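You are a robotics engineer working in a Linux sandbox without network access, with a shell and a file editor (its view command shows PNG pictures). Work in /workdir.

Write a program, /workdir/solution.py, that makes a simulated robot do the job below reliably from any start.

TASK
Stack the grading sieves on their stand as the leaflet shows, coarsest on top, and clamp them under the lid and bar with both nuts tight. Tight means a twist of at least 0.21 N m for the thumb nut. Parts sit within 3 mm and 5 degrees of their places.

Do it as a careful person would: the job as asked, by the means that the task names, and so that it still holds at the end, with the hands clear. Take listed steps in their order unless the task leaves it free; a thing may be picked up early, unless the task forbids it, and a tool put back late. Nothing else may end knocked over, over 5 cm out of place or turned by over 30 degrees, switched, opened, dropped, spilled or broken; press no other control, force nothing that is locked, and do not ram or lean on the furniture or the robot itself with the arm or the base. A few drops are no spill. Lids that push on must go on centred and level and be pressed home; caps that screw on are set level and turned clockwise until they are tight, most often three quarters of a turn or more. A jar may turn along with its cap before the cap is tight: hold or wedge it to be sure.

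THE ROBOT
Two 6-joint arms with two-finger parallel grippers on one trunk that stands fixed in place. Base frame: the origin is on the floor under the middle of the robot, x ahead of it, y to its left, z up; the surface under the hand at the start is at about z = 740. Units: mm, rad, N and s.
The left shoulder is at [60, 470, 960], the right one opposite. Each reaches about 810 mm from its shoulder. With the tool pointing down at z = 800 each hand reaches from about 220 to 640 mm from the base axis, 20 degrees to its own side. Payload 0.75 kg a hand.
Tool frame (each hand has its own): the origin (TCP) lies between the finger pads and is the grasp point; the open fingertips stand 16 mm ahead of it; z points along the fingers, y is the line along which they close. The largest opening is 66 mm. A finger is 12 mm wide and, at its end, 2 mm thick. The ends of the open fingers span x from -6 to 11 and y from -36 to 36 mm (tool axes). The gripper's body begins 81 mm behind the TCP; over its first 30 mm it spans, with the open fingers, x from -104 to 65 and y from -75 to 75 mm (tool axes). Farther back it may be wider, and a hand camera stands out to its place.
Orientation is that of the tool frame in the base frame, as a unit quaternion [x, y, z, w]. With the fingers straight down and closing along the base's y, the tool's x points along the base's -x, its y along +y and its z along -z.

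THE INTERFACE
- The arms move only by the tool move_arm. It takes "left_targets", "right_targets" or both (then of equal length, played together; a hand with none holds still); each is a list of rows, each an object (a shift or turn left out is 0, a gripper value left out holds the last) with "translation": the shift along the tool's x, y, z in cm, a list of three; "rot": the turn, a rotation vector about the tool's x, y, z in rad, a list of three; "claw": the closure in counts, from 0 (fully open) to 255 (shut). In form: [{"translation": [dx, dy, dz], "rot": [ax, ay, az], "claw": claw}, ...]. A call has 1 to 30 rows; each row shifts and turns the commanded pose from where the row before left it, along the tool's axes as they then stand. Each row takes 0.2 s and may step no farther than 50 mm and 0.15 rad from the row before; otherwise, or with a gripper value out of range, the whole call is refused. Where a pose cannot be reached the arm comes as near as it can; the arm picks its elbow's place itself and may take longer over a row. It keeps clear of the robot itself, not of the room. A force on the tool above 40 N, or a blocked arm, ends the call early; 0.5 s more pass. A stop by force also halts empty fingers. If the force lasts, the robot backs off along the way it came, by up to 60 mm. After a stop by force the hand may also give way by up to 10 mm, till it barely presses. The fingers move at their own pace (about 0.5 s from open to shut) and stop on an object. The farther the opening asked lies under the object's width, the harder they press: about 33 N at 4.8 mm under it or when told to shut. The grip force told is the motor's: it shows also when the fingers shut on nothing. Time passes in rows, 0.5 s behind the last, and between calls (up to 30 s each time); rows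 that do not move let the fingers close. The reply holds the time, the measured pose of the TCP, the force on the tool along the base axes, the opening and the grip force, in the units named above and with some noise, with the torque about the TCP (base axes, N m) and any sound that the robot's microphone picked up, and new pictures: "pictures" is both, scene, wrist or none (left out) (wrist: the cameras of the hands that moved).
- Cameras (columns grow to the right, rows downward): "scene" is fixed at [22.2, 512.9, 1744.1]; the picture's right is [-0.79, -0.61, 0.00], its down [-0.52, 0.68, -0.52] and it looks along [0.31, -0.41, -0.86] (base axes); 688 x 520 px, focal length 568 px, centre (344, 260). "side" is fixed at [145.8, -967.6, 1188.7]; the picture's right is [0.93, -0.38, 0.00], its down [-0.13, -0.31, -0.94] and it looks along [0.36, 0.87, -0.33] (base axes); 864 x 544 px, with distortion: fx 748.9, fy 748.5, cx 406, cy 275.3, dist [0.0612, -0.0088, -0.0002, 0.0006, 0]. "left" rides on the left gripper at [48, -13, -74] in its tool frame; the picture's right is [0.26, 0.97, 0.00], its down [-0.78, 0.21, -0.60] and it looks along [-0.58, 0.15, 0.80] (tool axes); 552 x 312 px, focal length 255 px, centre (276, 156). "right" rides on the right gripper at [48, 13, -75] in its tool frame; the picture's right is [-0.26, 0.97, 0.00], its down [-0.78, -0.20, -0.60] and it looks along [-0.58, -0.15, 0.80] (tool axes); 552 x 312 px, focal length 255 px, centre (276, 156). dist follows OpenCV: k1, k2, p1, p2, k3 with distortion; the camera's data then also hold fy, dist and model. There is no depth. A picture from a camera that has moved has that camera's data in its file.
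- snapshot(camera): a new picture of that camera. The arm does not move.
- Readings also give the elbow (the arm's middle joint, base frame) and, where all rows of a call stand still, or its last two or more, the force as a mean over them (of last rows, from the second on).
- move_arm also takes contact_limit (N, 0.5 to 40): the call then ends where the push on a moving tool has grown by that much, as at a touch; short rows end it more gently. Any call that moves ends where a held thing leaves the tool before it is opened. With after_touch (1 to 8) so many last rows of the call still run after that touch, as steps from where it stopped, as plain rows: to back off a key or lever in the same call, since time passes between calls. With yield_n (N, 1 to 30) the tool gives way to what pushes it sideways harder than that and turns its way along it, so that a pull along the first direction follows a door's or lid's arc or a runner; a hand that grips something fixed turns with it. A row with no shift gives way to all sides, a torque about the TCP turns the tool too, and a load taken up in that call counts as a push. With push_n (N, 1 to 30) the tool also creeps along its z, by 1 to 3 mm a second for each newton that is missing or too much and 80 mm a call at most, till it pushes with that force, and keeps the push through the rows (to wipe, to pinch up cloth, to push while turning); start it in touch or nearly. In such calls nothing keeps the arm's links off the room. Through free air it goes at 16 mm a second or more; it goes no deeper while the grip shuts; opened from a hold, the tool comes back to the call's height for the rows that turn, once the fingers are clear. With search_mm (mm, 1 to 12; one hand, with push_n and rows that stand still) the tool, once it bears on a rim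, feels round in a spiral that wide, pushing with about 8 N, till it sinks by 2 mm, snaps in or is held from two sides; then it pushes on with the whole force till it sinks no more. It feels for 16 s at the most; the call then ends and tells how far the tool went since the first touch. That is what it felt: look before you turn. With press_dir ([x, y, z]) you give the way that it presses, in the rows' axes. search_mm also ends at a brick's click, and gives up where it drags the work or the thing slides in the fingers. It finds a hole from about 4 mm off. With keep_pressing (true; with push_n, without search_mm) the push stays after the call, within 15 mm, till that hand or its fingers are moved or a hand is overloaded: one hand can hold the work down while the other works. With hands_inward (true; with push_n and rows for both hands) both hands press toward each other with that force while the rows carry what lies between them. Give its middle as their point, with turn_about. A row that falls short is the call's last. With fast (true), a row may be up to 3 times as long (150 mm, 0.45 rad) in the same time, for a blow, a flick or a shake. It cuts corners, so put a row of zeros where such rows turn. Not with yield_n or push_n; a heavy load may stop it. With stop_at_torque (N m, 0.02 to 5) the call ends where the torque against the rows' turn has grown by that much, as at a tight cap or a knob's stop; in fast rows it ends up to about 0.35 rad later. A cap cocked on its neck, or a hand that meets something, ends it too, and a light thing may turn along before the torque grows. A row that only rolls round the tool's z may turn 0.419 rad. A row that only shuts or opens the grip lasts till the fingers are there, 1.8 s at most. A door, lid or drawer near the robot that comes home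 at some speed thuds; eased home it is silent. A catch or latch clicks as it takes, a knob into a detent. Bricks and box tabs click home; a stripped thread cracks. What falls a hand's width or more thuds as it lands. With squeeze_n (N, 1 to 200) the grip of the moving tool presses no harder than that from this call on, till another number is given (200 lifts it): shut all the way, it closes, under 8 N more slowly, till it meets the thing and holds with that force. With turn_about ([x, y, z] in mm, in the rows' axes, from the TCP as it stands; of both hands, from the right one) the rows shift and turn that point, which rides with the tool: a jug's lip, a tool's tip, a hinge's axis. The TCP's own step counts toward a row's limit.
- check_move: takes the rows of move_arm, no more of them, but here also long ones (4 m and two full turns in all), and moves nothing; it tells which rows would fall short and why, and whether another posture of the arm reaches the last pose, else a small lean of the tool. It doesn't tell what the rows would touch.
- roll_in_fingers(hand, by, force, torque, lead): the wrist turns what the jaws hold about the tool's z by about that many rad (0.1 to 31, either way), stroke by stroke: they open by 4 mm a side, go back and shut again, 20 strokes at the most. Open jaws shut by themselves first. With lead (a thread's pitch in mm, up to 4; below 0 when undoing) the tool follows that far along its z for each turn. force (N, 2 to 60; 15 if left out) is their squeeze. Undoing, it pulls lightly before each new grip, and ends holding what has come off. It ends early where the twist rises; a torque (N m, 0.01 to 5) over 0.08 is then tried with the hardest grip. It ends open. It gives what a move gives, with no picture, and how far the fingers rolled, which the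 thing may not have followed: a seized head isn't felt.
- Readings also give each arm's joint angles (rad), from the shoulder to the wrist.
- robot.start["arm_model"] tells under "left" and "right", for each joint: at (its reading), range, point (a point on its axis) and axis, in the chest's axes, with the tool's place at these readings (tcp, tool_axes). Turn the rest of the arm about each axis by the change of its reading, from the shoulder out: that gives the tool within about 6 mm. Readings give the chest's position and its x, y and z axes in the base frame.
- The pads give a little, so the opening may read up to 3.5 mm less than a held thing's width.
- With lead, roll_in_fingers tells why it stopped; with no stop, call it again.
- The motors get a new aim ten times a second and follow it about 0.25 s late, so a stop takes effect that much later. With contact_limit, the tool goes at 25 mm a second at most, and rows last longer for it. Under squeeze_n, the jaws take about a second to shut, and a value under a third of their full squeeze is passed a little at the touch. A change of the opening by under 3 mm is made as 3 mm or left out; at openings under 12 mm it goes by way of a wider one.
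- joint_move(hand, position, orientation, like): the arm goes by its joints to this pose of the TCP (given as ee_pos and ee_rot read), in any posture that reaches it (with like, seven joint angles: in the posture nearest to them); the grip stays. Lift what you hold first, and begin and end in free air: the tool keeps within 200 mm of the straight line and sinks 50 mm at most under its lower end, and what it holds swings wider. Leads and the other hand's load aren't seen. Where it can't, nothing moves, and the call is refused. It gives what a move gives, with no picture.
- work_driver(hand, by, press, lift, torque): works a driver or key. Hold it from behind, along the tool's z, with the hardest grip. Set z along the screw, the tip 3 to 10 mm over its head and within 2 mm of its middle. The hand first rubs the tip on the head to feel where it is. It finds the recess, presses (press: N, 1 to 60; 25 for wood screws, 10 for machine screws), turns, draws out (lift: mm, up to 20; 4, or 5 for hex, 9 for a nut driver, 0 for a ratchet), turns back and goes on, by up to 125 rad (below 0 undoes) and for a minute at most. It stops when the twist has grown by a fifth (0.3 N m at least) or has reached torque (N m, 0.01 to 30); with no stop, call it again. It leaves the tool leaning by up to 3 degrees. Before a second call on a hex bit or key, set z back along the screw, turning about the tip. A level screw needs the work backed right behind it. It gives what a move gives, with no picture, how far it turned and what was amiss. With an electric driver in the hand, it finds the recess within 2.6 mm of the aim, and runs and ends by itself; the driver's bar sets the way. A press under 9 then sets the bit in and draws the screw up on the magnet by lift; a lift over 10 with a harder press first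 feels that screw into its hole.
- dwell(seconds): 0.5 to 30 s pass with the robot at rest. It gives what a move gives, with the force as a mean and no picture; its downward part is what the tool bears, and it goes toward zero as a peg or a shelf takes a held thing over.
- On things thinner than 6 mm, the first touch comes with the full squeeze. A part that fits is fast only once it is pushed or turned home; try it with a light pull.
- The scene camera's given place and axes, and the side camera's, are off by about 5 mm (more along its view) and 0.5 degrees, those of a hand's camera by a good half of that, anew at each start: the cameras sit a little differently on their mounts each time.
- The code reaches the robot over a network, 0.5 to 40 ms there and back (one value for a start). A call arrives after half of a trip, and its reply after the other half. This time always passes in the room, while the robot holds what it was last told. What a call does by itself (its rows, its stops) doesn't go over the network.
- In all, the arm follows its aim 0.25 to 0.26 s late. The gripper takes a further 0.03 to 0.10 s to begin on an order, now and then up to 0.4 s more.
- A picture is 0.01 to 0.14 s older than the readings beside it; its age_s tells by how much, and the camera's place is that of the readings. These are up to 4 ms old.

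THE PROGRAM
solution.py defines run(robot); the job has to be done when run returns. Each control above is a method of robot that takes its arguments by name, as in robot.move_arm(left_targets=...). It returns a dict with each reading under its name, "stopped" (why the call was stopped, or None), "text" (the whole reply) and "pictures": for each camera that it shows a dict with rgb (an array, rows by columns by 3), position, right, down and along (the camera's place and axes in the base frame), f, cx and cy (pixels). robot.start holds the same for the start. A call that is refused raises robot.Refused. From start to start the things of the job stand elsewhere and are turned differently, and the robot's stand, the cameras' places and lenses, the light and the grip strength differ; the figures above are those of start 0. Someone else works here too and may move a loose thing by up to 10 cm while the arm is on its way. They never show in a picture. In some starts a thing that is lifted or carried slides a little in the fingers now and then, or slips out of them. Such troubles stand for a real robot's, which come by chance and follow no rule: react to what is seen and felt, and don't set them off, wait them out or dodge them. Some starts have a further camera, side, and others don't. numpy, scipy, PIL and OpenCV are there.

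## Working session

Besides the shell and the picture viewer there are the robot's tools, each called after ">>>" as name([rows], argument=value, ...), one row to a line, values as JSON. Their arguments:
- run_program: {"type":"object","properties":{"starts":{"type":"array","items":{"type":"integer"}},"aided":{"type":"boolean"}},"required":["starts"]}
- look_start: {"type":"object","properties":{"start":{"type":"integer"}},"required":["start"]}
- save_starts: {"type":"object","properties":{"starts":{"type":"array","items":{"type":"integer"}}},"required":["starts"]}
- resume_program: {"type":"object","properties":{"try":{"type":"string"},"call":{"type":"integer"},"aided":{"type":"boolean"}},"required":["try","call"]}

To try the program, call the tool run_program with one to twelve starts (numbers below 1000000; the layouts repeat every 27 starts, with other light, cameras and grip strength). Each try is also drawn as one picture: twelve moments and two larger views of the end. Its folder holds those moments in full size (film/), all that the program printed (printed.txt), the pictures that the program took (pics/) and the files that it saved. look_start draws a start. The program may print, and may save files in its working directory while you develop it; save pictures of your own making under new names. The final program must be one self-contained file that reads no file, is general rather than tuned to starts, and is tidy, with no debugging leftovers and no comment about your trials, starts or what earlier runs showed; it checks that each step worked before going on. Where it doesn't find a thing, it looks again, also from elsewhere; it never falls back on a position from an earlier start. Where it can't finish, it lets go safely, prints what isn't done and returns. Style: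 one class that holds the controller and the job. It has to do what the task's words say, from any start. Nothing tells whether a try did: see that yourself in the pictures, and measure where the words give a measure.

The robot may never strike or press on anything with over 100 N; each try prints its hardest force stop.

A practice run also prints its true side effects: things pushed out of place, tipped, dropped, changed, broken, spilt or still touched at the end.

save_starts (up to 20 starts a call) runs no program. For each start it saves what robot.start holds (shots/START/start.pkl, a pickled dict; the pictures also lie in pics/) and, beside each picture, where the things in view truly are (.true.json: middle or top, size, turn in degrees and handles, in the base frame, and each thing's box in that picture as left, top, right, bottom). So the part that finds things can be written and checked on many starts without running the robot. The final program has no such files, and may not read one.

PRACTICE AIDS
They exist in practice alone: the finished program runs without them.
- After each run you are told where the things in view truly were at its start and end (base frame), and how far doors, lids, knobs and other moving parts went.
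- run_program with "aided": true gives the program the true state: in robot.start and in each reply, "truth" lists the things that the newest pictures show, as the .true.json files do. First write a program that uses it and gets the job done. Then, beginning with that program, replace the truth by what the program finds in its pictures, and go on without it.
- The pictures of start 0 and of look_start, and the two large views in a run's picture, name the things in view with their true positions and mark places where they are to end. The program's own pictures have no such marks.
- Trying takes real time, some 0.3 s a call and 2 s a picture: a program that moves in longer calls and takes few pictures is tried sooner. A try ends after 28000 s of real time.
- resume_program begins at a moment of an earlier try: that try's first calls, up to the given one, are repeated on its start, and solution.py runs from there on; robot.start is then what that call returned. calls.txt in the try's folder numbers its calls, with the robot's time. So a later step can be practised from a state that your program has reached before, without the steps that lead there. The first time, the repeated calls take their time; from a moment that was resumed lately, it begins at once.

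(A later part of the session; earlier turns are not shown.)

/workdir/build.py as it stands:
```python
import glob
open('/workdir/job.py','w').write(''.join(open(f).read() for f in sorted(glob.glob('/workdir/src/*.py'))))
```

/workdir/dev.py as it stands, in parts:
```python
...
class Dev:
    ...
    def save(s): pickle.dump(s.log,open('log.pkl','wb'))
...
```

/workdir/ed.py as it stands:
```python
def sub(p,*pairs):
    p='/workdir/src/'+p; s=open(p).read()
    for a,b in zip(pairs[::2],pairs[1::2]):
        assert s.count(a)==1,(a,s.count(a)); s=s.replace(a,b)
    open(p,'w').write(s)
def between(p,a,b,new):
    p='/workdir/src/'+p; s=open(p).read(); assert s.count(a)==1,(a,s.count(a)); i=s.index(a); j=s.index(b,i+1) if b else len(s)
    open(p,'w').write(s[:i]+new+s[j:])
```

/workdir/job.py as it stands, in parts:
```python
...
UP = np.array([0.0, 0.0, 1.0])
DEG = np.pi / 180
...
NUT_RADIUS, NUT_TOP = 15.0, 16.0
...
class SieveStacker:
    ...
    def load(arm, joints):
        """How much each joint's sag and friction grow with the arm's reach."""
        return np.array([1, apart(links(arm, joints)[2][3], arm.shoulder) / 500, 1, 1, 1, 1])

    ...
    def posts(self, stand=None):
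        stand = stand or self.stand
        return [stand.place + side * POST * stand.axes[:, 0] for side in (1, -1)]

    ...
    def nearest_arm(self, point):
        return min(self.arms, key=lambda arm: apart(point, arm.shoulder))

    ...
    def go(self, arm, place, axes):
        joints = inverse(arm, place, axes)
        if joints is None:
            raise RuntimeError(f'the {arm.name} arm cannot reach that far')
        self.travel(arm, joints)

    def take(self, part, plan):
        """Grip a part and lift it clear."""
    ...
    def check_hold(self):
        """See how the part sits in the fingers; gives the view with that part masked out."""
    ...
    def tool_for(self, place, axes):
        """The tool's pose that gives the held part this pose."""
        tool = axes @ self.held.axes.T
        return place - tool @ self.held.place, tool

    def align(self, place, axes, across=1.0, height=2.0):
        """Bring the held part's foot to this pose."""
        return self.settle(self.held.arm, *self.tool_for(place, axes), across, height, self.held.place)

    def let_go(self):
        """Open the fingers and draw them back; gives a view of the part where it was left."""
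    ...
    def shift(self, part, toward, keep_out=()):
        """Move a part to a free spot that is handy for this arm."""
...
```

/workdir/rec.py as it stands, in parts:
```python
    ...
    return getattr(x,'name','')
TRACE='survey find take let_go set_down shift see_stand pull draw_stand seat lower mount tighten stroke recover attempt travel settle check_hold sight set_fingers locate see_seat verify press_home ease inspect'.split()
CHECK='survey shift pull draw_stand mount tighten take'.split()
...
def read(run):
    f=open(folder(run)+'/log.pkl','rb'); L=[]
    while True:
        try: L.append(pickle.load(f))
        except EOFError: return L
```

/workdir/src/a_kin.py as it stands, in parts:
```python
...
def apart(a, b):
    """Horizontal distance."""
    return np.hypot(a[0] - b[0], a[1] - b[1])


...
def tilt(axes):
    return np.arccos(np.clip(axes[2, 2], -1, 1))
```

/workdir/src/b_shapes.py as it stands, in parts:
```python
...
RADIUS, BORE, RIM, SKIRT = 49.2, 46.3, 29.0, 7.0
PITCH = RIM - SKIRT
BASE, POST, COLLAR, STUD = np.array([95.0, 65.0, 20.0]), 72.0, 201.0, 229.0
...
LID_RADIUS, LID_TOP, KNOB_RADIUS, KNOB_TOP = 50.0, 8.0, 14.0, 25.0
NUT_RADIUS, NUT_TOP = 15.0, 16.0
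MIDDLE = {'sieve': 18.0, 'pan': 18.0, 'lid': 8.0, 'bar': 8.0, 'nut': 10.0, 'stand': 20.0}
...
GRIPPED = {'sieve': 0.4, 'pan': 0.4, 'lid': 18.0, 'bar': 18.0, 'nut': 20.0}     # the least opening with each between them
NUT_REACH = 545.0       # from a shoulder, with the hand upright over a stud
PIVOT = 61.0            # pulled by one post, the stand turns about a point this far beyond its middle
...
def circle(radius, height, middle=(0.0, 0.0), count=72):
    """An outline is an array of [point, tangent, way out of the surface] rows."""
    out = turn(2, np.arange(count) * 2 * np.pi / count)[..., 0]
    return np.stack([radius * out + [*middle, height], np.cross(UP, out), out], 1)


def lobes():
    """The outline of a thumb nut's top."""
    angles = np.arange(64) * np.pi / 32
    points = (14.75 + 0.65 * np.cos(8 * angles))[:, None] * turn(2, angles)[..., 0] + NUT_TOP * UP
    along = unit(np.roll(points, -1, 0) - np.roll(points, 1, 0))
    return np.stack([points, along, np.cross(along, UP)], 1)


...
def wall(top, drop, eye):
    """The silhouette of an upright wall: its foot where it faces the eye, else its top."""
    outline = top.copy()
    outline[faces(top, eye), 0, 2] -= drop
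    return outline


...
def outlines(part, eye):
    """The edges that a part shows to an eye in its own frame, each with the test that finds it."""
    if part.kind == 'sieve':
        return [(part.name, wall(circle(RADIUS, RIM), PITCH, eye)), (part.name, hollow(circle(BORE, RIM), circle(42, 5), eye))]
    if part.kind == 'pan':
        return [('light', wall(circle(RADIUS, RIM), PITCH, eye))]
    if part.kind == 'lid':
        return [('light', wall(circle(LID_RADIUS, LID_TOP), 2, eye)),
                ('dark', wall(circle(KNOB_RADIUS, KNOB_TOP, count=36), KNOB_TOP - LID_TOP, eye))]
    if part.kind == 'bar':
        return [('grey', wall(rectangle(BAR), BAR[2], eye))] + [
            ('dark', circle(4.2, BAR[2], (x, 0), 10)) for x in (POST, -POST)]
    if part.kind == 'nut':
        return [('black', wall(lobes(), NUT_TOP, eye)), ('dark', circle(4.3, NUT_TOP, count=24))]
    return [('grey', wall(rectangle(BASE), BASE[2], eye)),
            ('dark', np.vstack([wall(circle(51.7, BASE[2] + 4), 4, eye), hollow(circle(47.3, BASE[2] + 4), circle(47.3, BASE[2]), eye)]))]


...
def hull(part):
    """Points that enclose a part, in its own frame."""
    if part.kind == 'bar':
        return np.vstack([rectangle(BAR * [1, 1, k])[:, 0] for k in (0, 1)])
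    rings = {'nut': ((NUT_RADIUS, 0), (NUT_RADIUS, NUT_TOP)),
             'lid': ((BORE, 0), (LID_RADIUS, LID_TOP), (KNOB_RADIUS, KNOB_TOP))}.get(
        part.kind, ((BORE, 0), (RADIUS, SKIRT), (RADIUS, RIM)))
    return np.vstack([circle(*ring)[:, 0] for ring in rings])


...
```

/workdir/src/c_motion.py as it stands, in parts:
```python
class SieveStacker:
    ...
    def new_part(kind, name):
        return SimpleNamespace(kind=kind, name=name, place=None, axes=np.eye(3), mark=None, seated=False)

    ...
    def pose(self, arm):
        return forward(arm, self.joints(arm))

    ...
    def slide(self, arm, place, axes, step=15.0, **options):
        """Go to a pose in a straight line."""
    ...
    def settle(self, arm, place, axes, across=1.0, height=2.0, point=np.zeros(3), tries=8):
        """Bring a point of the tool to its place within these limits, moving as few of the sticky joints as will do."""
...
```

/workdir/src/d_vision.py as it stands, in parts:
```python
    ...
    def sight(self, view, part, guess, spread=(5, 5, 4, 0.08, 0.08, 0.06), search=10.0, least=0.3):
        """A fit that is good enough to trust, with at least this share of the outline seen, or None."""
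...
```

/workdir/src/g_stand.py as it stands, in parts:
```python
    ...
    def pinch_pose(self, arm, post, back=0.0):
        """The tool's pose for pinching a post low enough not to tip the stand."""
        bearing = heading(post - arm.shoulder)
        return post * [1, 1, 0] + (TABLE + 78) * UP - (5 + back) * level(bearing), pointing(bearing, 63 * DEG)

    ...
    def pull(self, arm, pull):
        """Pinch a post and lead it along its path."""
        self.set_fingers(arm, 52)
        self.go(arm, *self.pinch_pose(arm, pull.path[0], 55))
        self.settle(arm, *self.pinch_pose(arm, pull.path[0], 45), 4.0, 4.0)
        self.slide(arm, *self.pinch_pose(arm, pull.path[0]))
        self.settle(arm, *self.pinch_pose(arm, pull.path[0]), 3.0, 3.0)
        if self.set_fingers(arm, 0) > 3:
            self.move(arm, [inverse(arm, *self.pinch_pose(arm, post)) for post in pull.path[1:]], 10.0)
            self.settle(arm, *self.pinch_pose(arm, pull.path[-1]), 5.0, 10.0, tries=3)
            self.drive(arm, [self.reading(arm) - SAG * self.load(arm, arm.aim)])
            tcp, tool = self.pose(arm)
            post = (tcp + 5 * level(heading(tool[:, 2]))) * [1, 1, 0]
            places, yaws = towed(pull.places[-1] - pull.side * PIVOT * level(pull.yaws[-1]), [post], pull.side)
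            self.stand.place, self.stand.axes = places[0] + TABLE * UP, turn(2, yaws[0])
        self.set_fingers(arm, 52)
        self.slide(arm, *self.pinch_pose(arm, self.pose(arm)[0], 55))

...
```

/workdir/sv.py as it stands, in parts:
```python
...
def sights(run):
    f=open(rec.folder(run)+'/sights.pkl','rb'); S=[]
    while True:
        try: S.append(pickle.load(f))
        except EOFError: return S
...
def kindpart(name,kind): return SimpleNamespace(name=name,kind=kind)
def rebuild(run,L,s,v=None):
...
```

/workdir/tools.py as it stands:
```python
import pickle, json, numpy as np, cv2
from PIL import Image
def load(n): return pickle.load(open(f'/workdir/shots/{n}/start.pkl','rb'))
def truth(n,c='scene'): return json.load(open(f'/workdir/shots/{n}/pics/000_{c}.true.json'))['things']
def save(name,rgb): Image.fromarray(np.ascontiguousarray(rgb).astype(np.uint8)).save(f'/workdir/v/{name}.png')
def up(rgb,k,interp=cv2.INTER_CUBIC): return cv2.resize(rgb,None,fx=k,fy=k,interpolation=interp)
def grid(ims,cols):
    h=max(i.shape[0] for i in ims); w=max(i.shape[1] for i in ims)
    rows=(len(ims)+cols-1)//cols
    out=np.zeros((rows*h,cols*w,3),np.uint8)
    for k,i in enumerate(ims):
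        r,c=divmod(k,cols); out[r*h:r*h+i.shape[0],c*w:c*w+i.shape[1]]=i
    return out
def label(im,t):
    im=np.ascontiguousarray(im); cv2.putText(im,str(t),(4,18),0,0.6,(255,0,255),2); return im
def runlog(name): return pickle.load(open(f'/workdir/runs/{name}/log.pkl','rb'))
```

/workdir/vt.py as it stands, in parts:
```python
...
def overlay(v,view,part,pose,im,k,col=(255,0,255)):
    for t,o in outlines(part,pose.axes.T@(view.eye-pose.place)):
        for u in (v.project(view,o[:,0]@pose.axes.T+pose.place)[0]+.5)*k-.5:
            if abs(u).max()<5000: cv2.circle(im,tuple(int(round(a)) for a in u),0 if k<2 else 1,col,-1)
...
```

View /workdir/v/a.png

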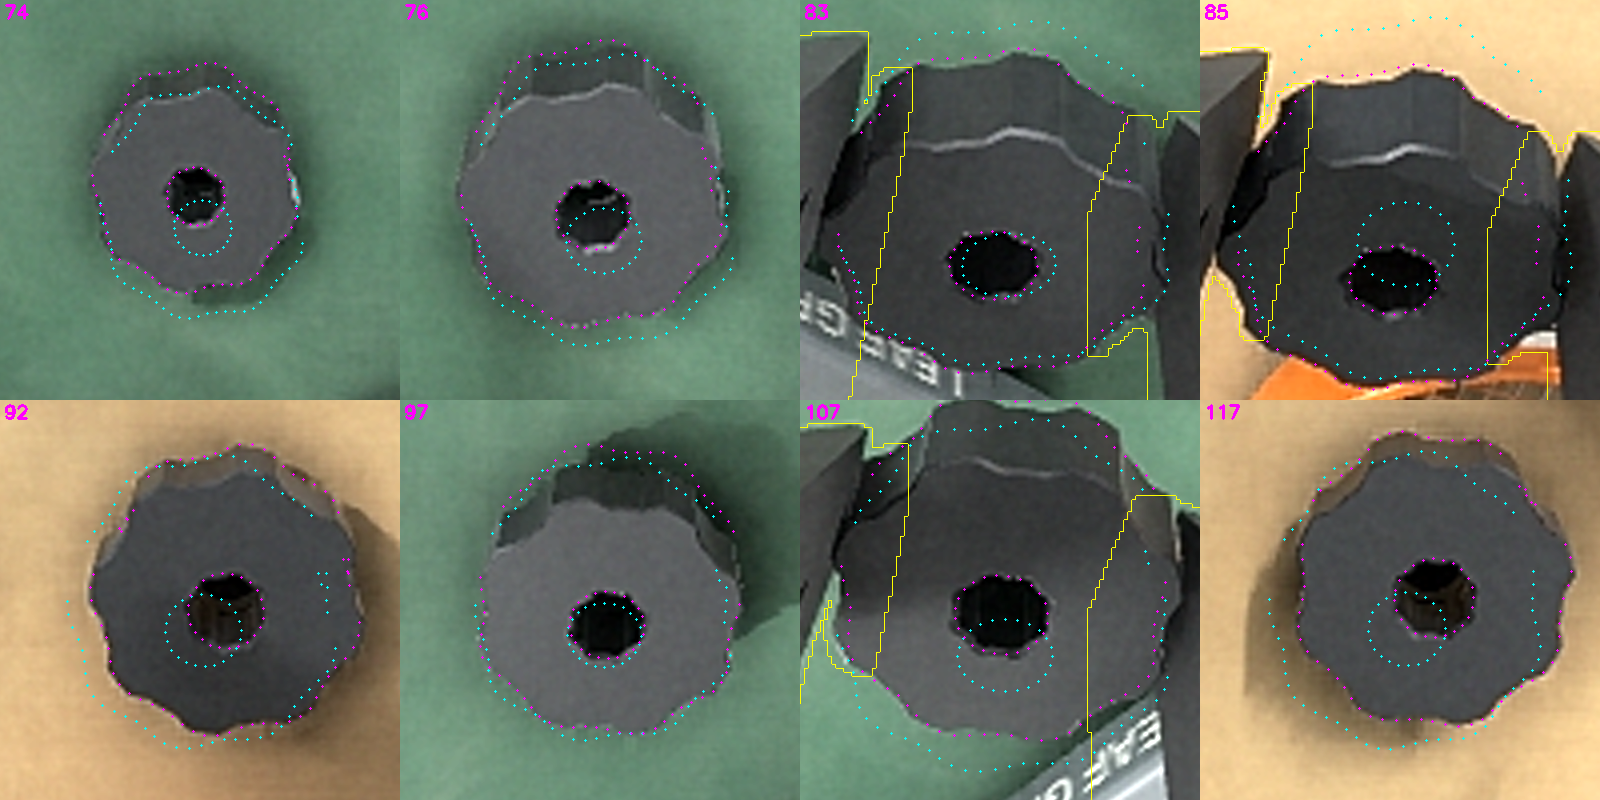

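```bash
cd /workdir && python - <<'EOF'
import sys; sys.path.insert(0,'/workdir')
from sv import *
import vt
L=rec.read('015'); S=sights('015')
W=[(s,)+rebuild('015',L,s) for s in S if s[0] in (74,76,83,85,92,95,97,107,110,117)]
for h in (16,14,12,11,10):
    vt.outlines=lambda part,eye: [('black', wall(lobes(), h, eye)), ('dark', circle(4.3, NUT_TOP, count=24))]
    out=[]
    for s,v,w in W:
        part=kindpart(*s[1:3]); t=min([t for t in w.truth if 'nut' in t['name']],key=lambda t:apart(t['centre'],s[6][0]))
        g=SimpleNamespace(place=t['centre']-8*UP,axes=np.eye(3)); f=v.sight(w,part,g,(3,3,3,.15,.15,.1),6,least=.1)
        out.append('%.0f/%d z%.0f s%.2f'%(tilt(f.axes)/DEG,t['tilt'],f.place[2]-g.place[2],f.share) if f else 'NONE')
    print(h,' | '.join(out))
ims=[]
for n in (0,1,2,5,6,8):
    try: T=tools.truth(n,'side')
    except FileNotFoundError: continue
    im=tools.load(n)['pictures']['side']['rgb']
    for t in T:
        if 'nut' in t['name']:
            l,u,r,b=t['box']; cx,cy=(l+r)//2,(u+b)//2; ims.append(np.clip(up(im[cy-15:cy+15,cx-15:cx+15],8)*2.,0,255).astype('u1'))
save('a',grid(ims[:6],6))
EOF
```

```text
16 6/0 z-2 s0.89 | 7/0 z-4 s0.70 | 9/4 z-8 s0.50 | 7/15 z-9 s0.53 | 6/0 z-1 s0.84 | 7/0 z1 s0.78 | 3/0 z1 s0.82 | 5/3 z-5 s0.50 | 5/11 z-6 s0.53 | 6/0 z0 s0.91
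14 5/0 z-1 s0.91 | 4/0 z-4 s0.77 | 8/4 z-7 s0.53 | 9/15 z-7 s0.53 | 5/0 z-0 s0.85 | 8/0 z2 s0.81 | 4/0 z0 s0.76 | 5/3 z-4 s0.59 | 6/11 z-4 s0.53 | 5/0 z0 s0.93
12 3/0 z0 s0.93 | 2/0 z-2 s0.83 | 5/4 z-4 s0.52 | 12/15 z-4 s0.56 | 2/0 z0 s0.85 | 2/0 z1 s0.78 | 3/0 z-0 s0.84 | 5/3 z-2 s0.59 | 8/11 z-2 s0.58 | 3/0 z1 s0.90
11 3/0 z1 s0.93 | 1/0 z-1 s0.84 | 6/4 z-3 s0.51 | 13/15 z-2 s0.56 | 3/0 z1 s0.85 | 3/0 z2 s0.82 | 2/0 z0 s0.84 | 5/3 z-1 s0.61 | 7/11 z-1 s0.59 | 2/0 z1 s0.90
10 2/0 z1 s0.95 | 0/0 z-0 s0.86 | 3/4 z-1 s0.48 | 14/15 z-0 s0.55 | 3/0 z1 s0.83 | 3/0 z3 s0.81 | 2/0 z1 s0.83 | 5/3 z-0 s0.59 | 8/11 z-0 s0.61 | 2/0 z1 s0.92
```

View /workdir/v/a.png

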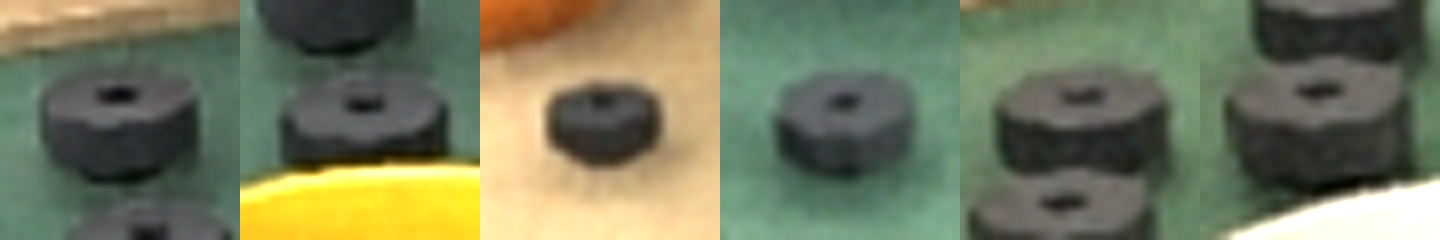

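```bash
cd /workdir && cat > src/h_job.py <<'EOF'

    # ----- stacking -----

    def support(self, part):
        """What a part is to rest on."""
        if part.kind == 'nut':
            return self.layers[-1]
        index = [layer is part for layer in self.layers].index(True)
        return self.layers[index - 1] if index else self.stand

    def seat(self, part):
        """Where a part's foot belongs; for a nut, where the thread takes it."""
        return self.support(part).place + STEP[part.kind] * UP + part.side * POST * self.stand.axes[:, 0]

    def way_in(self, arm):
        """The level direction from which this arm passes between the posts."""
        across = self.stand.axes[:, 1]
        return across * np.sign(across @ (arm.shoulder - self.stand.place))

    def see_seat(self, part, spread, search):
        """Measure the held part and its support in one view; True if the support was seen."""
        support, view = self.support(part), self.check_hold()
        fit = self.sight(view, support, support, (spread, spread, min(spread, 2), 0.003, 0.003, 0.01), search, least=0.1)
        if fit:
            moved = fit.place - support.place
            for thing in [self.stand] + [other for other in self.parts if other.seated]:
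                thing.place = thing.place + moved
        return fit is not None

    def bring(self, part, axes):
        """Carry the held part in between the posts and line it up just over its seat."""
        arm, over = self.held.arm, DEPTH[part.kind] * UP
        self.go(arm, *self.tool_for(self.seat(part) + over + 30 * UP + 90 * self.way_in(arm), axes))
        self.see_seat(part, 6, 12)
        self.slide(arm, *self.tool_for(self.seat(part) + over + 22 * UP, axes))
        self.see_seat(part, 3, 6)
        self.slide(arm, *self.tool_for(self.seat(part) + over + 5 * UP, axes), 8.0)
        self.align(self.seat(part) + over + 4 * UP, axes)
        self.see_seat(part, 1.5, 4)
        self.align(self.seat(part) + over + 3 * UP, axes, 0.7)

    def lower(self, part, axes):
        self.slide(self.held.arm, *self.tool_for(self.seat(part) - 3 * UP, axes), 4.0)
        self.check_hold()

    def mount(self, part):
        """Take a part and set it on the stack."""
        for _ in range(3):
            plan = self.plan(part, self.seat(part), self.stand.axes)
            if plan and plan.strain < 9:
                break
            self.shift(part, self.nearest_arm(self.seat(part)))
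        if plan is None:
            raise RuntimeError(f'no arm can bring the {part.name} to its place')
        self.take(part, plan)
        self.bring(part, plan.axes)
        self.lower(part, plan.axes)
        fit = self.sight(self.let_go(), part, part, (2, 2, 3, 0.06, 0.06, 0.03), 6.0, least=0.2)
        if fit:
            part.place, part.axes = fit.place, fit.axes
        part.seated = True
        tcp, tool = self.pose(plan.arm)
        self.slide(plan.arm, tcp + 50 * self.way_in(plan.arm), tool)
EOF
python - <<'EOF'
from ed import *
sub('b_shapes.py',"wall(lobes(), NUT_TOP, eye)","wall(lobes(), NUT_HEAD, eye)","NUT_RADIUS, NUT_TOP = 15.0, 16.0","NUT_RADIUS, NUT_TOP, NUT_HEAD = 15.0, 16.0, 10.0",
"((NUT_RADIUS, 0), (NUT_RADIUS, NUT_TOP))","((8, 0), (NUT_RADIUS, NUT_TOP - NUT_HEAD), (NUT_RADIUS, NUT_TOP))",
"NUT_REACH =","STEP = {'pan': 20.0, 'sieve': PITCH, 'lid': 24.0, 'bar': KNOB_TOP, 'nut': 17.0}   # from its support's foot to each one's\nDEPTH = {'pan': 4.0, 'sieve': SKIRT, 'lid': 5.0, 'bar': 28.0, 'nut': 11.0}        # how far each goes into or over it\nNUT_REACH =")
sub('c_motion.py',"mark=None, seated=False)","mark=None, seated=False, side=0)")
sub('g_stand.py',"            self.settle(arm, *self.pinch_pose(arm, pull.path[-1]), 5.0, 10.0, tries=3)\n","")
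EOF
python build.py
cat > solution.py <<'EOF'
import sys; sys.path.insert(0,'/workdir')
import rec
def do(j,m):
    for p in j.parts: p.side=0
    for p in j.layers[:8]: j.mount(p)
def run(robot): rec.run(robot,do,('015',160))
EOF
```

```text
(no output)
```

>>> resume_program(try="015_start0", call=160, aided=true)

```text
start 0: the program ran to its end; ended at 453 s after 129 calls; force stops 0; side effects: none; picture: runs/016_start0/film.png
truly, at the start (base frame, mm): sieve stand middle [564.0, 32.0, 854.0], turned -87.0 degrees; catch pan middle [457.0, -235.0, 762.0], turned -88.0 degrees; grading sieve middle [368.0, 417.0, 762.0], turned -130.0 degrees; grading sieve middle [461.0, -371.0, 762.0], turned -88.0 degrees; grading sieve middle [648.0, 413.0, 762.0], turned 162.0 degrees; grading sieve middle [403.0, -69.0, 754.0], turned -35.0 degrees; grading sieve middle [468.0, 258.0, 762.0], turned -89.0 degrees; grading sieve middle [603.0, 260.0, 762.0], turned -89.0 degrees; sieve lid middle [646.0, -412.0, 760.0], turned 40.0 degrees; clamp bar middle [359.0, -306.0, 760.0], turned -88.0 degrees; thumb nut middle [443.0, 108.0, 748.0], turned -97.0 degrees; thumb nut middle [428.0, 38.0, 748.0], turned -37.0 degrees; parts board middle [494.0, -302.0, 747.0], turned -88.0 degrees; parts board middle [502.0, 327.0, 744.0], turned -89.0 degrees
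truly, at the end (base frame, mm): sieve stand middle [405.0, 23.0, 854.0], turned -105.0 degrees; catch pan middle [405.0, 23.0, 774.0], turned -1.0 degrees; grading sieve middle [404.0, 23.0, 796.0], turned 116.0 degrees; grading sieve middle [404.0, 24.0, 818.0], turned -1.0 degrees; grading sieve middle [404.0, 24.0, 840.0], turned 149.0 degrees; grading sieve middle [523.0, -265.0, 762.0], turned -35.0 degrees; grading sieve middle [468.0, 258.0, 762.0], turned -89.0 degrees; grading sieve middle [603.0, 260.0, 762.0], turned -89.0 degrees; sieve lid middle [646.0, -412.0, 760.0], turned 40.0 degrees; clamp bar middle [359.0, -306.0, 760.0], turned -88.0 degrees; thumb nut middle [522.0, 339.0, 756.0], turned 53.0 degrees; thumb nut middle [389.0, 208.0, 756.0], turned -60.0 degrees; parts board middle [494.0, -302.0, 747.0], turned -88.0 degrees; parts board middle [502.0, 327.0, 744.0], turned -89.0 degrees
cent call last):
  File "/workdir/rec.py", line 72, in run
    try: do(job,m) if do else job.work()
         ~~^^^^^^^
  File "solution.py", line 5, in do
    for p in j.layers[:8]: j.mount(p)
                           ~~~~~~~^^^
  File "/workdir/rec.py", line 46, in g
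    try: r=f(self,*a,**k)
           ~^^^^^^^^^^^^^
  File "/workdir/runs/016_start0/job.py", line 1275, in mount
    self.take(part, plan)
    ~~~~~~~~~^^^^^^^^^^^^
  File "/workdir/rec.py", line 46, in g
    try: r=f(self,*a,**k)
           ~^^^^^^^^^^^^^
  File "/workdir/runs/016_start0/job.py", line 1038, in take
    raise RuntimeError(f'the {part.name} was not at its place')
RuntimeError: the yellow was not at its place

real 214 s cpu 6 s
```

```bash
cd /workdir && grep -v -e checkpoint -e set_fingers runs/016_start0/trace.txt | cut -c1-165 | sed 's/  */ /g'
```

```text
 160 269.1 mount pan
 160 269.1 seat pan
 160 269.1 take pan plan(right lean 0 strain 1.2)
 161 272.0 travel left [ 304.5 405.9 1039.7] miss [-3. -0.6 0.3]
 164 276.6 travel right [ 452. -182.6 859.1] miss [ 5.8 -1.5 -1. ]
 165 277.3 sight pan [ 456.4 -232.2 748.4] d[-1.3 0.9 0.4] tilt 0.0 yaw -0.0 m1.00 s0.76 sd[0.1 0.1 0.3] err[-0.6 2.8 0.9] ttilt 0 tyaw -88.0
 165 277.3 sight pan [ 456.6 -232.2 748.4] d[-1.1 0.9 -0.2] tilt 0.7 yaw -0.0 m0.98 s0.75 sd[0.1 0.1 0.4] err[-0.6 2.9 0.9] ttilt 0 tyaw -88.0
 167 279.7 sight pan [ 456.7 -232.7 748. ] d[ 0.4 -0.5 0. ] tilt 0.1 yaw -0.0 m1.00 s0.71 sd[0.1 0.1 0.2] err[-0.3 2.3 0.5] ttilt 0 tyaw -88.0
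 167 279.7 sight pan [ 456.9 -232.7 748. ] d[ 0.5 -0.6 -0.5] tilt 0.7 yaw -0.0 m1.00 s0.71 sd[0.1 0.1 0.3] err[-0.3 2.3 0.5] ttilt 0 tyaw -88.0
 169 281.3 settle True 2 miss [0.3 1.7 2.7] [ 0.5 -0. 0. ] F [ 1.3 1.6 -4.5]
 171 283.4 settle True 1 miss [-1.3 -0. 1.2] [-0.4 0.1 0.1] F [-4.8 -3.5 2.4]
 174 286.7 sight pan [ 455.5 -232. 788.7] d[-1.8 0.4 -1.3] tilt 1.0 yaw 0.1 m0.97 s0.54 sd[0.1 0.2 0.5] err[-0.5 2.8 -0.8] ttilt 1 tyaw -90.0
 174 286.7 held [ 3.1 -47.6 29.8] [-0.4 -0.5 -0.1] w 0.8
 174 286.7 seat pan
 176 294.1 travel right [272.1 49.2 820.3] miss [-1.2 1.5 1.7]
 176 294.1 see_seat pan 6 12
 177 294.8 sight pan [320.3 46.3 790.9] d[ 0. 0. -0.1] tilt 0.3 yaw 89.9 m0.97 s0.54 sd[0.2 0.1 0.5] err[ 1.3 2.2 -1.6] ttilt 0 tyaw 0.0
 177 294.8 held [ 3.1 -47.7 29.9] [-0.3 -0.6 -0.1] w 0.8
 177 294.8 sight stand NONE
 177 294.8 seat pan
 178 296.8 see_seat pan 3 6
 179 297.5 sight pan [408.1 20. 781.3] d[-0.1 0. 0.1] tilt 0.2 yaw 89.5 m0.97 s0.54 sd[0.2 0.1 0.5] err[ 0.1 1. -1.2] ttilt 0 tyaw -1.0
 179 297.5 held [ 3.1 -47.6 29.8] [-0.4 -0.6 -0.1] w 0.8
 179 297.5 sight stand NONE
 179 297.5 seat pan
 180 298.7 seat pan
 181 299.5 settle True 1 miss [0. 0.1 0.6] [ 0.1 -0.1 0.1] F [ -8. -15.1 1.2]
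 181 299.5 see_seat pan 1.50 4
 182 300.2 sight pan [405.6 23.5 765.8] d[ 0. -0. -0.] tilt 0.1 yaw 89.6 m0.97 s0.54 sd[0.2 0.1 0.5] err[-0.3 2.5 -0.7] ttilt 0 tyaw -1.0
 182 300.2 held [ 3.1 -47.6 29.9] [-0.4 -0.6 -0.1] w 0.8
 182 300.2 sight stand [406.1 25.6 736.6] d[ 0.6 2.2 -1.6] tilt 0.2 yaw 75.0 m0.97 s0.10 sd[0.1 0.1 0.3] err[ 1.4 2.3 -2.9] ttilt 0 tyaw -105.0
 182 300.2 seat pan
 183 301.0 settle True 1 miss [ 0.5 -0.3 -1.6] [-0.3 -0. -0.8] F [ -9.3 -16.2 0.5]
 183 301.0 lower pan
 183 301.0 seat pan
 185 303.0 sight pan [408.7 27.3 761.3] d[0.9 0.2 2.3] tilt 4.0 yaw 89.8 m0.97 s0.54 sd[0.2 0.1 0.5] err[ 0.9 1.8 -2.2] ttilt 4 tyaw -1.0
 185 303.0 held [ 2.9 -48.5 27.6] [ 2.7 -2.1 -0.1] w 1.2
 185 303.0 let_go 
 188 306.9 sight pan [409. 27.1 761.5] d[ 0.2 -0.3 0.2] tilt 3.9 yaw 89.8 m1.00 s0.62 sd[0.1 0.1 0.2] err[ 0.2 1.4 -1.1] ttilt 4 tyaw -1.0
 189 308.5 mount purple
 189 308.5 seat purple
 189 308.5 take purple plan(left lean 0 strain 0.0)
 190 314.0 travel right [ 300.2 -404.1 1036.8] miss [ 1.3 -1.2 3.2]
 193 317.6 travel left [365.3 379.1 857.7] miss [0.8 0.1 4.7]
 194 318.3 sight purple [366.5 415.3 748.7] d[ 0.1 -0.5 0.7] tilt 0.0 yaw -0.0 m0.56 s0.37 sd[0.1 0.1 0.3] err[-1.5 -1.7 1.2] ttilt 0 tyaw -130.0
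 194 318.3 sight purple [366.9 414.1 751.1] d[ 0.5 -1.7 2.9] tilt 3.0 yaw 0.1 m0.66 s0.44 sd[0.1 0.1 0.3] err[-1.2 -2.2 3.6] ttilt 0 tyaw -130.0
 196 320.7 sight purple [366.2 414.8 748. ] d[-0.7 0.8 -0. ] tilt 0.2 yaw 0.0 m0.62 s0.42 sd[0.1 0.1 0.2] err[-1.9 -2.2 0.5] ttilt 0 tyaw -130.0
 196 320.7 sight purple [366.4 415.1 747.7] d[-0.5 1.1 -3.4] tilt 1.6 yaw 0.1 m0.80 s0.53 sd[0.1 0.1 0.2] err[-1.8 -2.2 0.2] ttilt 0 tyaw -130.0
 197 321.7 settle True 1 miss [-0.3 0.3 -1.1] [0.8 0.8 0.1] F [0. 0.6 3.2]
 198 322.6 settle True 0 miss [ 0.4 -1.1 0.5] [-0. -0. 0.] F [-0.1 -0.7 2.3]
 201 325.9 sight purple [361. 414.5 791.5] d[-6. 0.1 0.9] tilt 2.0 yaw 0.2 m0.73 s0.28 sd[0.1 0.2 0.3] err[-2.1 -2. -1. ] ttilt 1 tyaw -124.0
 201 325.9 held [ 5.6 46.9 28.5] [-0.5 0.4 -0. ] w 2.0
 201 325.9 seat purple
 202 332.0 travel left [278.1 72.1 848.2] miss [ 1.1 -2.4 1.6]
 202 332.0 see_seat purple 6 12
 203 332.7 sight purple [321. 52.4 819.6] d[-0.3 -0.1 0.3] tilt 0.9 yaw -120.3 m0.72 s0.27 sd[0.2 0.1 0.3] err[ 1.2 2.4 -1.9] ttilt 1 tyaw 116.0
 203 332.7 held [ 5.4 46.7 28.2] [-0.1 -0.1 -0. ] w 2.4
 203 332.7 sight pan NONE
 203 332.7 seat purple
 204 335.1 see_seat purple 3 6
 205 335.9 sight purple [409.3 27. 811. ] d[ 0. -0. -0.] tilt 0.1 yaw -120.4 m0.67 s0.26 sd[0.1 0.1 0.3] err[ 1.2 3. -1.5] ttilt 1 tyaw 116.0
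 205 335.9 held [ 5.4 46.7 28.2] [-0.2 -0.3 -0. ] w 2.4
 205 335.9 sight pan NONE
 205 335.9 seat purple
 206 337.1 seat purple
 211 340.8 settle True 5 miss [-0.6 0.7 -1.8] [0.3 0.3 0.4] F [ 9. -12.3 -3.2]
 211 340.8 see_seat purple 1.50 4
 212 341.5 sight purple [409.7 26.5 796.1] d[ 0.2 0.2 -0.1] tilt 0.7 yaw -120.7 m0.75 s0.28 sd[0.2 0.1 0.3] err[ 0.6 3.4 -2.4] ttilt 1 tyaw 115.0
 212 341.5 held [ 5.6 46.7 28.3] [-0.3 0.5 -0. ] w 2.0
 212 341.5 sight pan NONE
 212 341.5 seat purple
 213 342.3 settle True 1 miss [-0.3 -0.1 -1.3] [-0.3 0.7 0.4] F [ 3.4 -4.5 1.5]
 213 342.3 lower purple
 213 342.3 seat purple
 215 344.7 sight purple [408.1 26.8 783.1] d[0.7 0.7 1.2] tilt 2.4 yaw -120.7 m0.72 s0.26 sd[0.2 0.1 0.3] err[ 0.5 2.5 -1.4] ttilt 3 tyaw 116.0
 215 344.7 held [ 6.5 47. 27.1] [-1.2 2.4 0. ] w 2.4
 215 344.7 let_go 
 218 349.2 sight purple [407.3 27.1 784.3] d[-0.7 0.3 1.2] tilt 0.8 yaw -120.7 m0.67 s0.38 sd[0.1 0.1 0.3] err[ 0.3 2.9 -0.2] ttilt 3 tyaw 116.0
 219 350.8 mount blue
 219 350.8 seat blue
 219 350.8 take blue plan(right lean 0 strain 0.9)
 220 355.7 travel left [ 301.3 405.4 1039. ] miss [ 0.1 -0.1 1. ]
 223 359.5 travel right [ 462.3 -324. 856. ] miss [-0.4 2.5 2.3]
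 224 360.2 sight blue [ 460.8 -367.9 749.3] d[-1. -0.2 1.3] tilt 0.1 yaw -0.0 m0.61 s0.47 sd[0.1 0.1 0.2] err[-0.2 3.1 1.8] ttilt 0 tyaw -88.0
 224 360.2 sight blue [ 460.9 -367.7 749.6] d[-0.9 -0. 2. ] tilt 0.9 yaw 0.0 m0.63 s0.48 sd[0.1 0.1 0.3] err[-0.1 3.1 2.1] ttilt 0 tyaw -88.0
 226 362.6 sight blue [ 460.9 -368.8 748.6] d[ 0.1 -0.9 0.6] tilt 0.1 yaw 0.0 m0.55 s0.40 sd[0.1 0.1 0.2] err[-0.2 2.3 1.1] ttilt 0 tyaw -88.0
 226 362.6 sight blue [ 461.1 -368.9 748.5] d[ 0.3 -1. -0.8] tilt 0.6 yaw -0.0 m0.56 s0.40 sd[0.1 0.1 0.2] err[-0.1 2.1 1. ] ttilt 0 tyaw -88.0
 227 363.4 settle True 1 miss [1.3 0.1 0. ] [ 0.3 -0.8 -0.1] F [-1.3 -0.2 2.9]
 228 364.4 settle True 0 miss [-0.7 0.7 1.2] [ 0.4 0.1 -0.4] F [1.4 1.8 2.7]
 231 368.0 sight blue [ 461.1 -370.1 792.2] d[-0.2 -0.8 0.3] tilt 1.0 yaw 0.4 m0.52 s0.28 sd[0.1 0.4 0.5] err[-1. 2.1 0.7] ttilt 0 tyaw -89.0
 231 368.0 held [ 1.4 -47.7 28.8] [ 0.2 -0.5 0.4] w 0.8
 231 368.0 seat blue
 233 375.6 travel right [270.7 52.5 870.6] miss [ 2.3 -0.2 1.9]
 233 375.6 see_seat blue 6 12
 234 376.3 sight blue [319. 51.8 841.2] d[ 0.6 -0. -0.7] tilt 0.3 yaw 89.9 m0.75 s0.42 sd[0.2 0.1 0.3] err[-0. 1.7 -3.3] ttilt 1 tyaw 0.0
 234 376.3 held [ 1.4 -48.3 29.4] [ 0.6 -0.6 0.4] w 0.8
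 234 376.3 sight purple NONE
 234 376.3 seat blue
 235 379.0 see_seat blue 3 6
 236 379.7 sight blue [407.8 26.2 834.3] d[ 0.1 0. -0.2] tilt 0.4 yaw 89.7 m0.75 s0.42 sd[0.2 0.1 0.3] err[-0.3 2.1 -2.2] ttilt 1 tyaw 0.0
 236 379.7 held [ 1.4 -48.4 29.6] [ 0.8 -0.7 0.4] w 0.8
 236 379.7 sight purple NONE
 236 379.7 seat blue
 237 380.9 seat blue
 243 385.8 settle True 6 miss [-0.1 0.5 -1.9] [-0.3 -0.1 -0.2] F [-3.1 -5.4 -3.5]
 243 385.8 see_seat blue 1.50 4
 244 386.5 sight blue [408.1 27.5 819.9] d[ 0. -0. 0.] tilt 0.8 yaw 89.6 m0.69 s0.38 sd[0.2 0.1 0.3] err[ 0.2 1.3 -2.6] ttilt 1 tyaw 0.0
 244 386.5 held [ 1.4 -48.4 29.6] [ 0.6 -0.8 0.4] w 0.8
 244 386.5 sight purple NONE
 244 386.5 seat blue
 245 387.5 settle True 1 miss [0.3 0.3 0.7] [-0.4 -0.3 -0.3] F [3.5 5.6 1.7]
 245 387.5 lower blue
 245 387.5 seat blue
 247 390.0 sight blue [405.8 24.7 801.5] d[0.2 0. 1. ] tilt 1.1 yaw 89.7 m0.75 s0.42 sd[0.2 0.1 0.3] err[ 0.6 1.8 -3.1] ttilt 0 tyaw 0.0
 247 390.0 held [ 1.3 -48.6 28.7] [ 1.8 -0.6 0.5] w 0.8
 247 390.0 let_go 
 250 393.6 sight blue [405.8 25. 803. ] d[-0.1 0.3 1.6] tilt 0.8 yaw 89.7 m0.67 s0.51 sd[0.1 0.1 0.2] err[ 0.6 1.9 -0.5] ttilt 0 tyaw 0.0
 251 395.2 mount green
 251 395.2 seat green
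 251 395.2 take green plan(left lean 0 strain 0.0)
 252 400.3 travel right [ 303.5 -406. 1037.1] miss [-2. 0.8 2.9]
 255 405.1 travel left [599. 427.6 857. ] miss [ 0.3 -1.3 0.4]
 256 405.8 sight green [646.5 415.3 746.9] d[ 0.3 1.1 -1.1] tilt 0.1 yaw -105.0 m0.60 s0.41 sd[0.1 0.1 0.3] err[-1.6 2.3 -0.6] ttilt 0 tyaw 162.0
 256 405.8 sight green [646.4 415. 746.8] d[ 0.2 0.8 -0.8] tilt 0.9 yaw -105.0 m0.58 s0.40 sd[0.1 0.1 0.3] err[-1.5 2.2 -0.7] ttilt 0 tyaw 162.0
 258 408.1 sight green [646.6 414.9 746.7] d[ 0.1 -0.4 -1.3] tilt 0.1 yaw -105.0 m0.63 s0.44 sd[0.1 0.1 0.2] err[-1.4 1.9 -0.8] ttilt 0 tyaw 162.0
 258 408.1 sight green [646.5 414.8 746.7] d[ 0.1 -0.5 -0.2] tilt 0.4 yaw -105.0 m0.61 s0.42 sd[0.1 0.1 0.2] err[-1.4 1.8 -0.8] ttilt 0 tyaw 162.0
 259 408.9 settle True 1 miss [ 0.9 -1.3 -0.8] [ 0.1 -0.3 0.1] F [ 0.1 -0.7 2.4]
 260 410.1 settle True 0 miss [-0.4 0.2 -0.4] [-0.2 -0.1 0.1] F [ 1.9 -0.2 3.3]
 263 413.6 sight green [646.4 418.4 790.5] d[0.1 3.5 0.2] tilt 0.4 yaw -105.0 m0.74 s0.32 sd[0.2 0.1 0.3] err[-0.7 2.5 -3. ] ttilt 0 tyaw 165.0
 263 413.6 held [ 3.5 46.6 30.2] [-0.4 -0.6 -0.1] w 0.8
 263 413.6 seat green
 264 419.7 travel left [276.7 70.8 889.3] miss [ 0.3 -1.9 3.5]
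 264 419.7 see_seat green 6 12
 265 420.4 sight green [319.2 50.2 859.2] d[ 0.1 -0. -0.1] tilt 0.3 yaw -120.2 m0.72 s0.30 sd[0.2 0.1 0.3] err[ 1.2 2.2 -1.3] ttilt 1 tyaw 150.0
 265 420.4 held [ 3.5 46.7 30.3] [-0.4 -0.6 -0.1] w 0.8
 265 420.4 sight blue NONE
 265 420.4 seat green
 266 422.8 see_seat green 3 6
 267 423.5 sight green [406.6 27.6 852.6] d[-0.2 0.1 0.1] tilt 0.5 yaw -120.4 m0.75 s0.32 sd[0.2 0.1 0.3] err[ 1.5 3.5 -1.9] ttilt 1 tyaw 149.0
 267 423.5 held [ 3.6 46.5 30.3] [-0.4 -0.5 -0.1] w 0.8
 267 423.5 sight blue [405.9 26.4 803.1] d[0.1 1.4 0. ] tilt 0.8 yaw 89.7 m0.82 s0.12 sd[0.3 0.4 1.8] err[ 0.7 3.3 -0.4] ttilt 0 tyaw 0.0
 267 423.5 seat green
 268 424.7 seat green
 272 427.6 settle True 4 miss [ 0.4 -0.2 1.9] [ 0.1 0.2 -0.2] F [ 7.4 -11.6 -4.3]
 272 427.6 see_seat green 1.50 4
 273 428.3 sight green [405.8 26.3 835.2] d[ 0.1 -0.2 -0.1] tilt 0.3 yaw -120.1 m0.71 s0.31 sd[0.2 0.1 0.3] err[ 1.7 2.4 -1.3] ttilt 0 tyaw 150.0
 273 428.3 held [ 3.5 46.7 30.4] [-0.6 -0.7 -0.1] w 0.8
 273 428.3 sight blue NONE
 273 428.3 seat green
 273 428.3 settle True 0 miss [ 0.1 0.1 -0.2] [ 0.4 0.3 -0.2] F [ 7.4 -10.8 -3.5]
 273 428.3 lower green
 273 428.3 seat green
 275 431.5 sight green [405.2 26.6 824.6] d[-0.2 -0.1 0.8] tilt 0.3 yaw -120.3 m0.77 s0.33 sd[0.1 0.1 0.3] err[ 1.2 2.6 -1.9] ttilt 0 tyaw 149.0
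 275 431.5 held [ 3.3 46.6 29.6] [-0.7 -0.8 -0.1] w 0.8
 275 431.5 let_go 
 278 435.9 sight green [405. 26.3 825.4] d[-0.2 -0.3 0.8] tilt 0.2 yaw -120.3 m0.66 s0.43 sd[0.1 0.1 0.3] err[ 1. 2.2 -0.1] ttilt 0 tyaw 149.0
 279 437.6 mount yellow
 279 437.6 seat yellow
 279 437.6 take yellow plan(right lean 10 strain 0.7)
 280 442.3 travel left [ 303.1 405.4 1038.8] miss [-1.6 -0.1 1.2]
 283 446.5 travel right [ 537.9 -266.7 855.2] miss [0.9 2.4 1.2]
 284 447.2 sight yellow [ 569. -306.1 749.5] d[-0.1 -0.6 1.5] tilt 0.2 yaw 18.0 m0.76 s0.65 sd[0.1 0.1 0.2] err[-1. 1. 2.] ttilt 0 tyaw -35.0
 284 447.2 sight yellow [ 569.2 -306.1 749.4] d[ 0.2 -0.6 1.2] tilt 0.6 yaw 17.9 m0.73 s0.62 sd[0.1 0.1 0.2] err[-0.9 0.9 1.9] ttilt 0 tyaw -35.0
 286 449.3 sight yellow NONE
 286 449.3 sight yellow NONE
 286 449.3 find yellow
 288 452.2 travel right [ 465.6 -341.5 931.4] miss [-2. 1.5 -1.4]
 289 452.9 locate yellow [ 569. -306.1 749.5] -> True
 289 452.9 !! take RuntimeError('the yellow was not at its place')
```

```bash
cd /workdir && sed -i "s/ seat lower/ lower/" rec.py && python sv.py 016 1 0 177:stand 179:stand 182:stand 203:pan 205:pan 212:pan 234:purple 236:purple 244:purple 247:blue 250:blue 231:blue
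```

```text
(no output)
```

View /workdir/v/a.png

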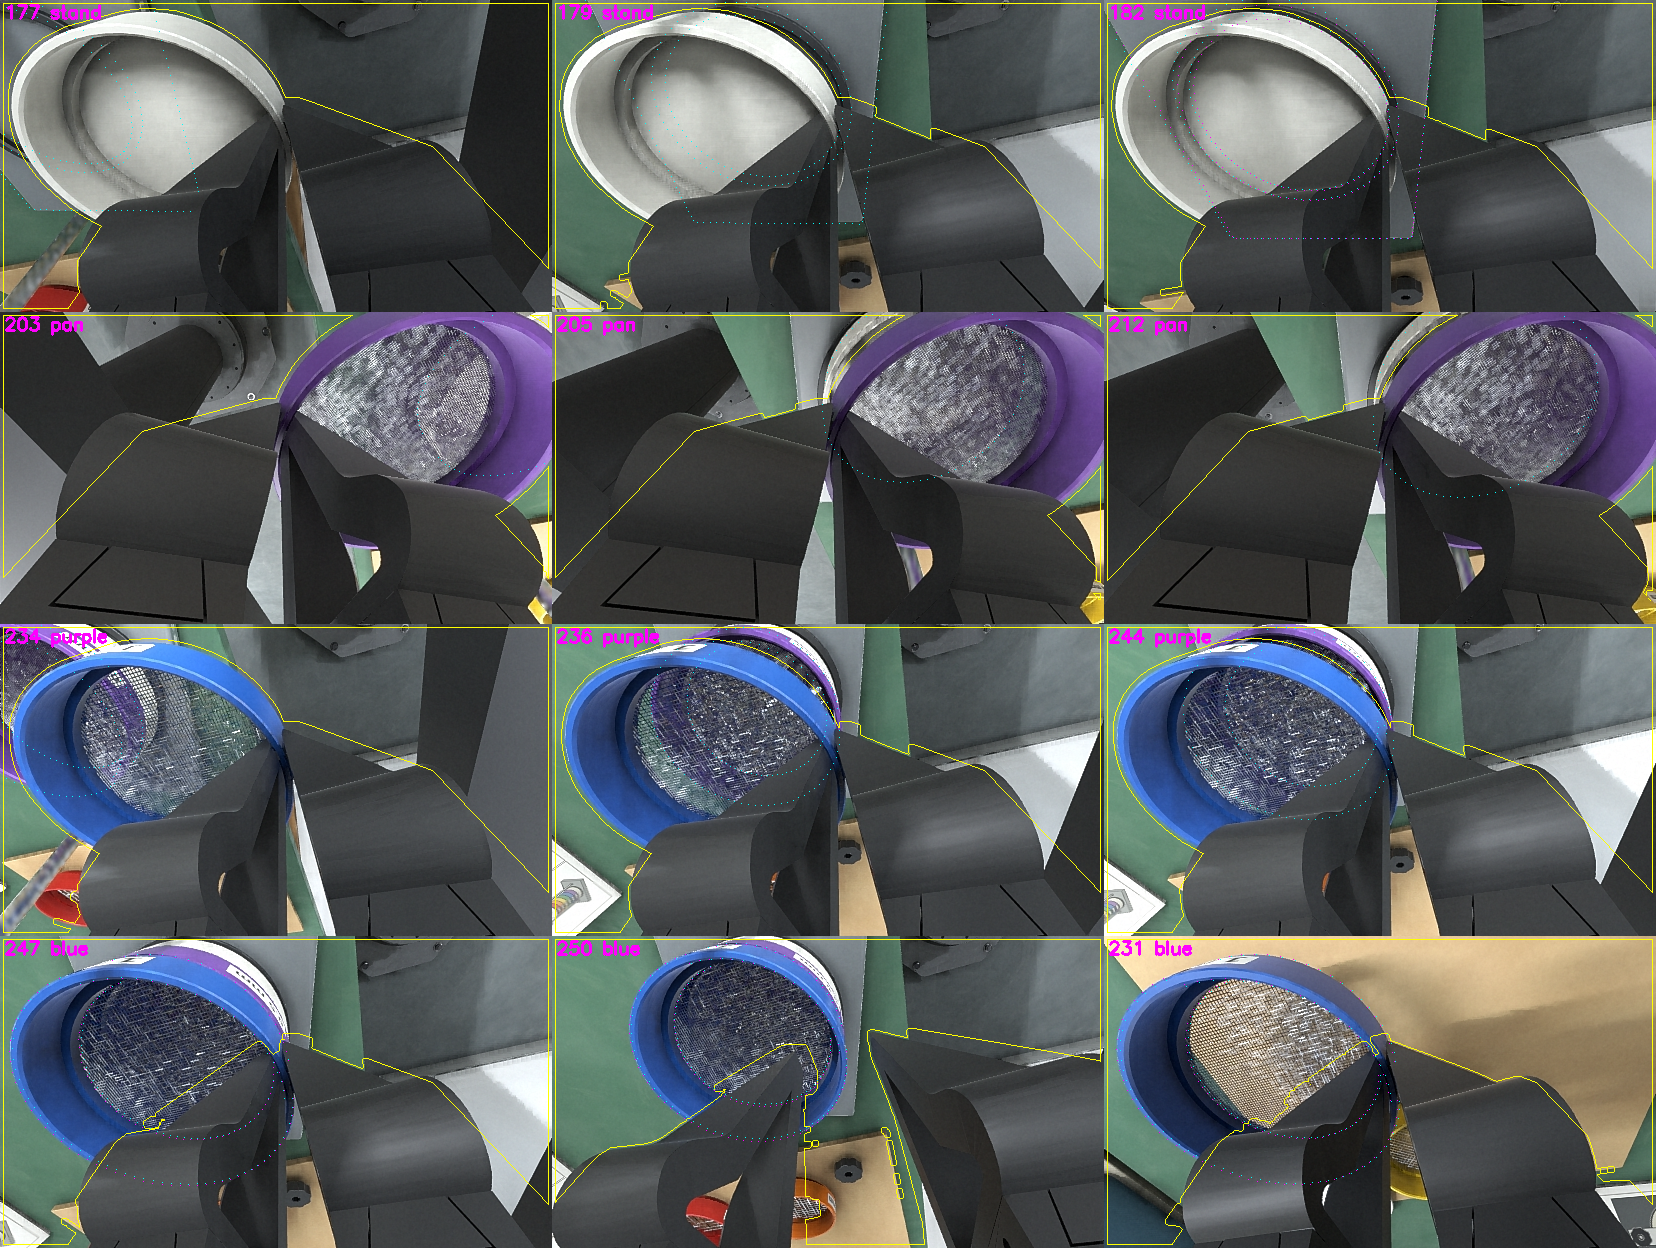

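```bash
cd /workdir && python - <<'EOF'
import sys; sys.path.insert(0,'/workdir')
from sv import *
L=rec.read('016'); S=sights('016'); ims=[]
for n,name,x0 in ((231,'blue',0),(250,'blue',40),(177,'pan',0),(263,'green',255)):
    s=[s for s in S if s[0]==n and s[1]==name][0]; v,w=rebuild('016',L,s)
    im=np.clip(up(w.raw,3)*1.2,0,255).astype('u1'); p=SimpleNamespace(place=s[7][0],axes=s[7][1]); overlay(v,w,kindpart('blue','sieve'),p,im,3,(255,0,0))
    ims.append(im[:240*3,x0*3:(x0+297)*3])
save('a',grid(ims,2))
EOF
```

```text
(no output)
```

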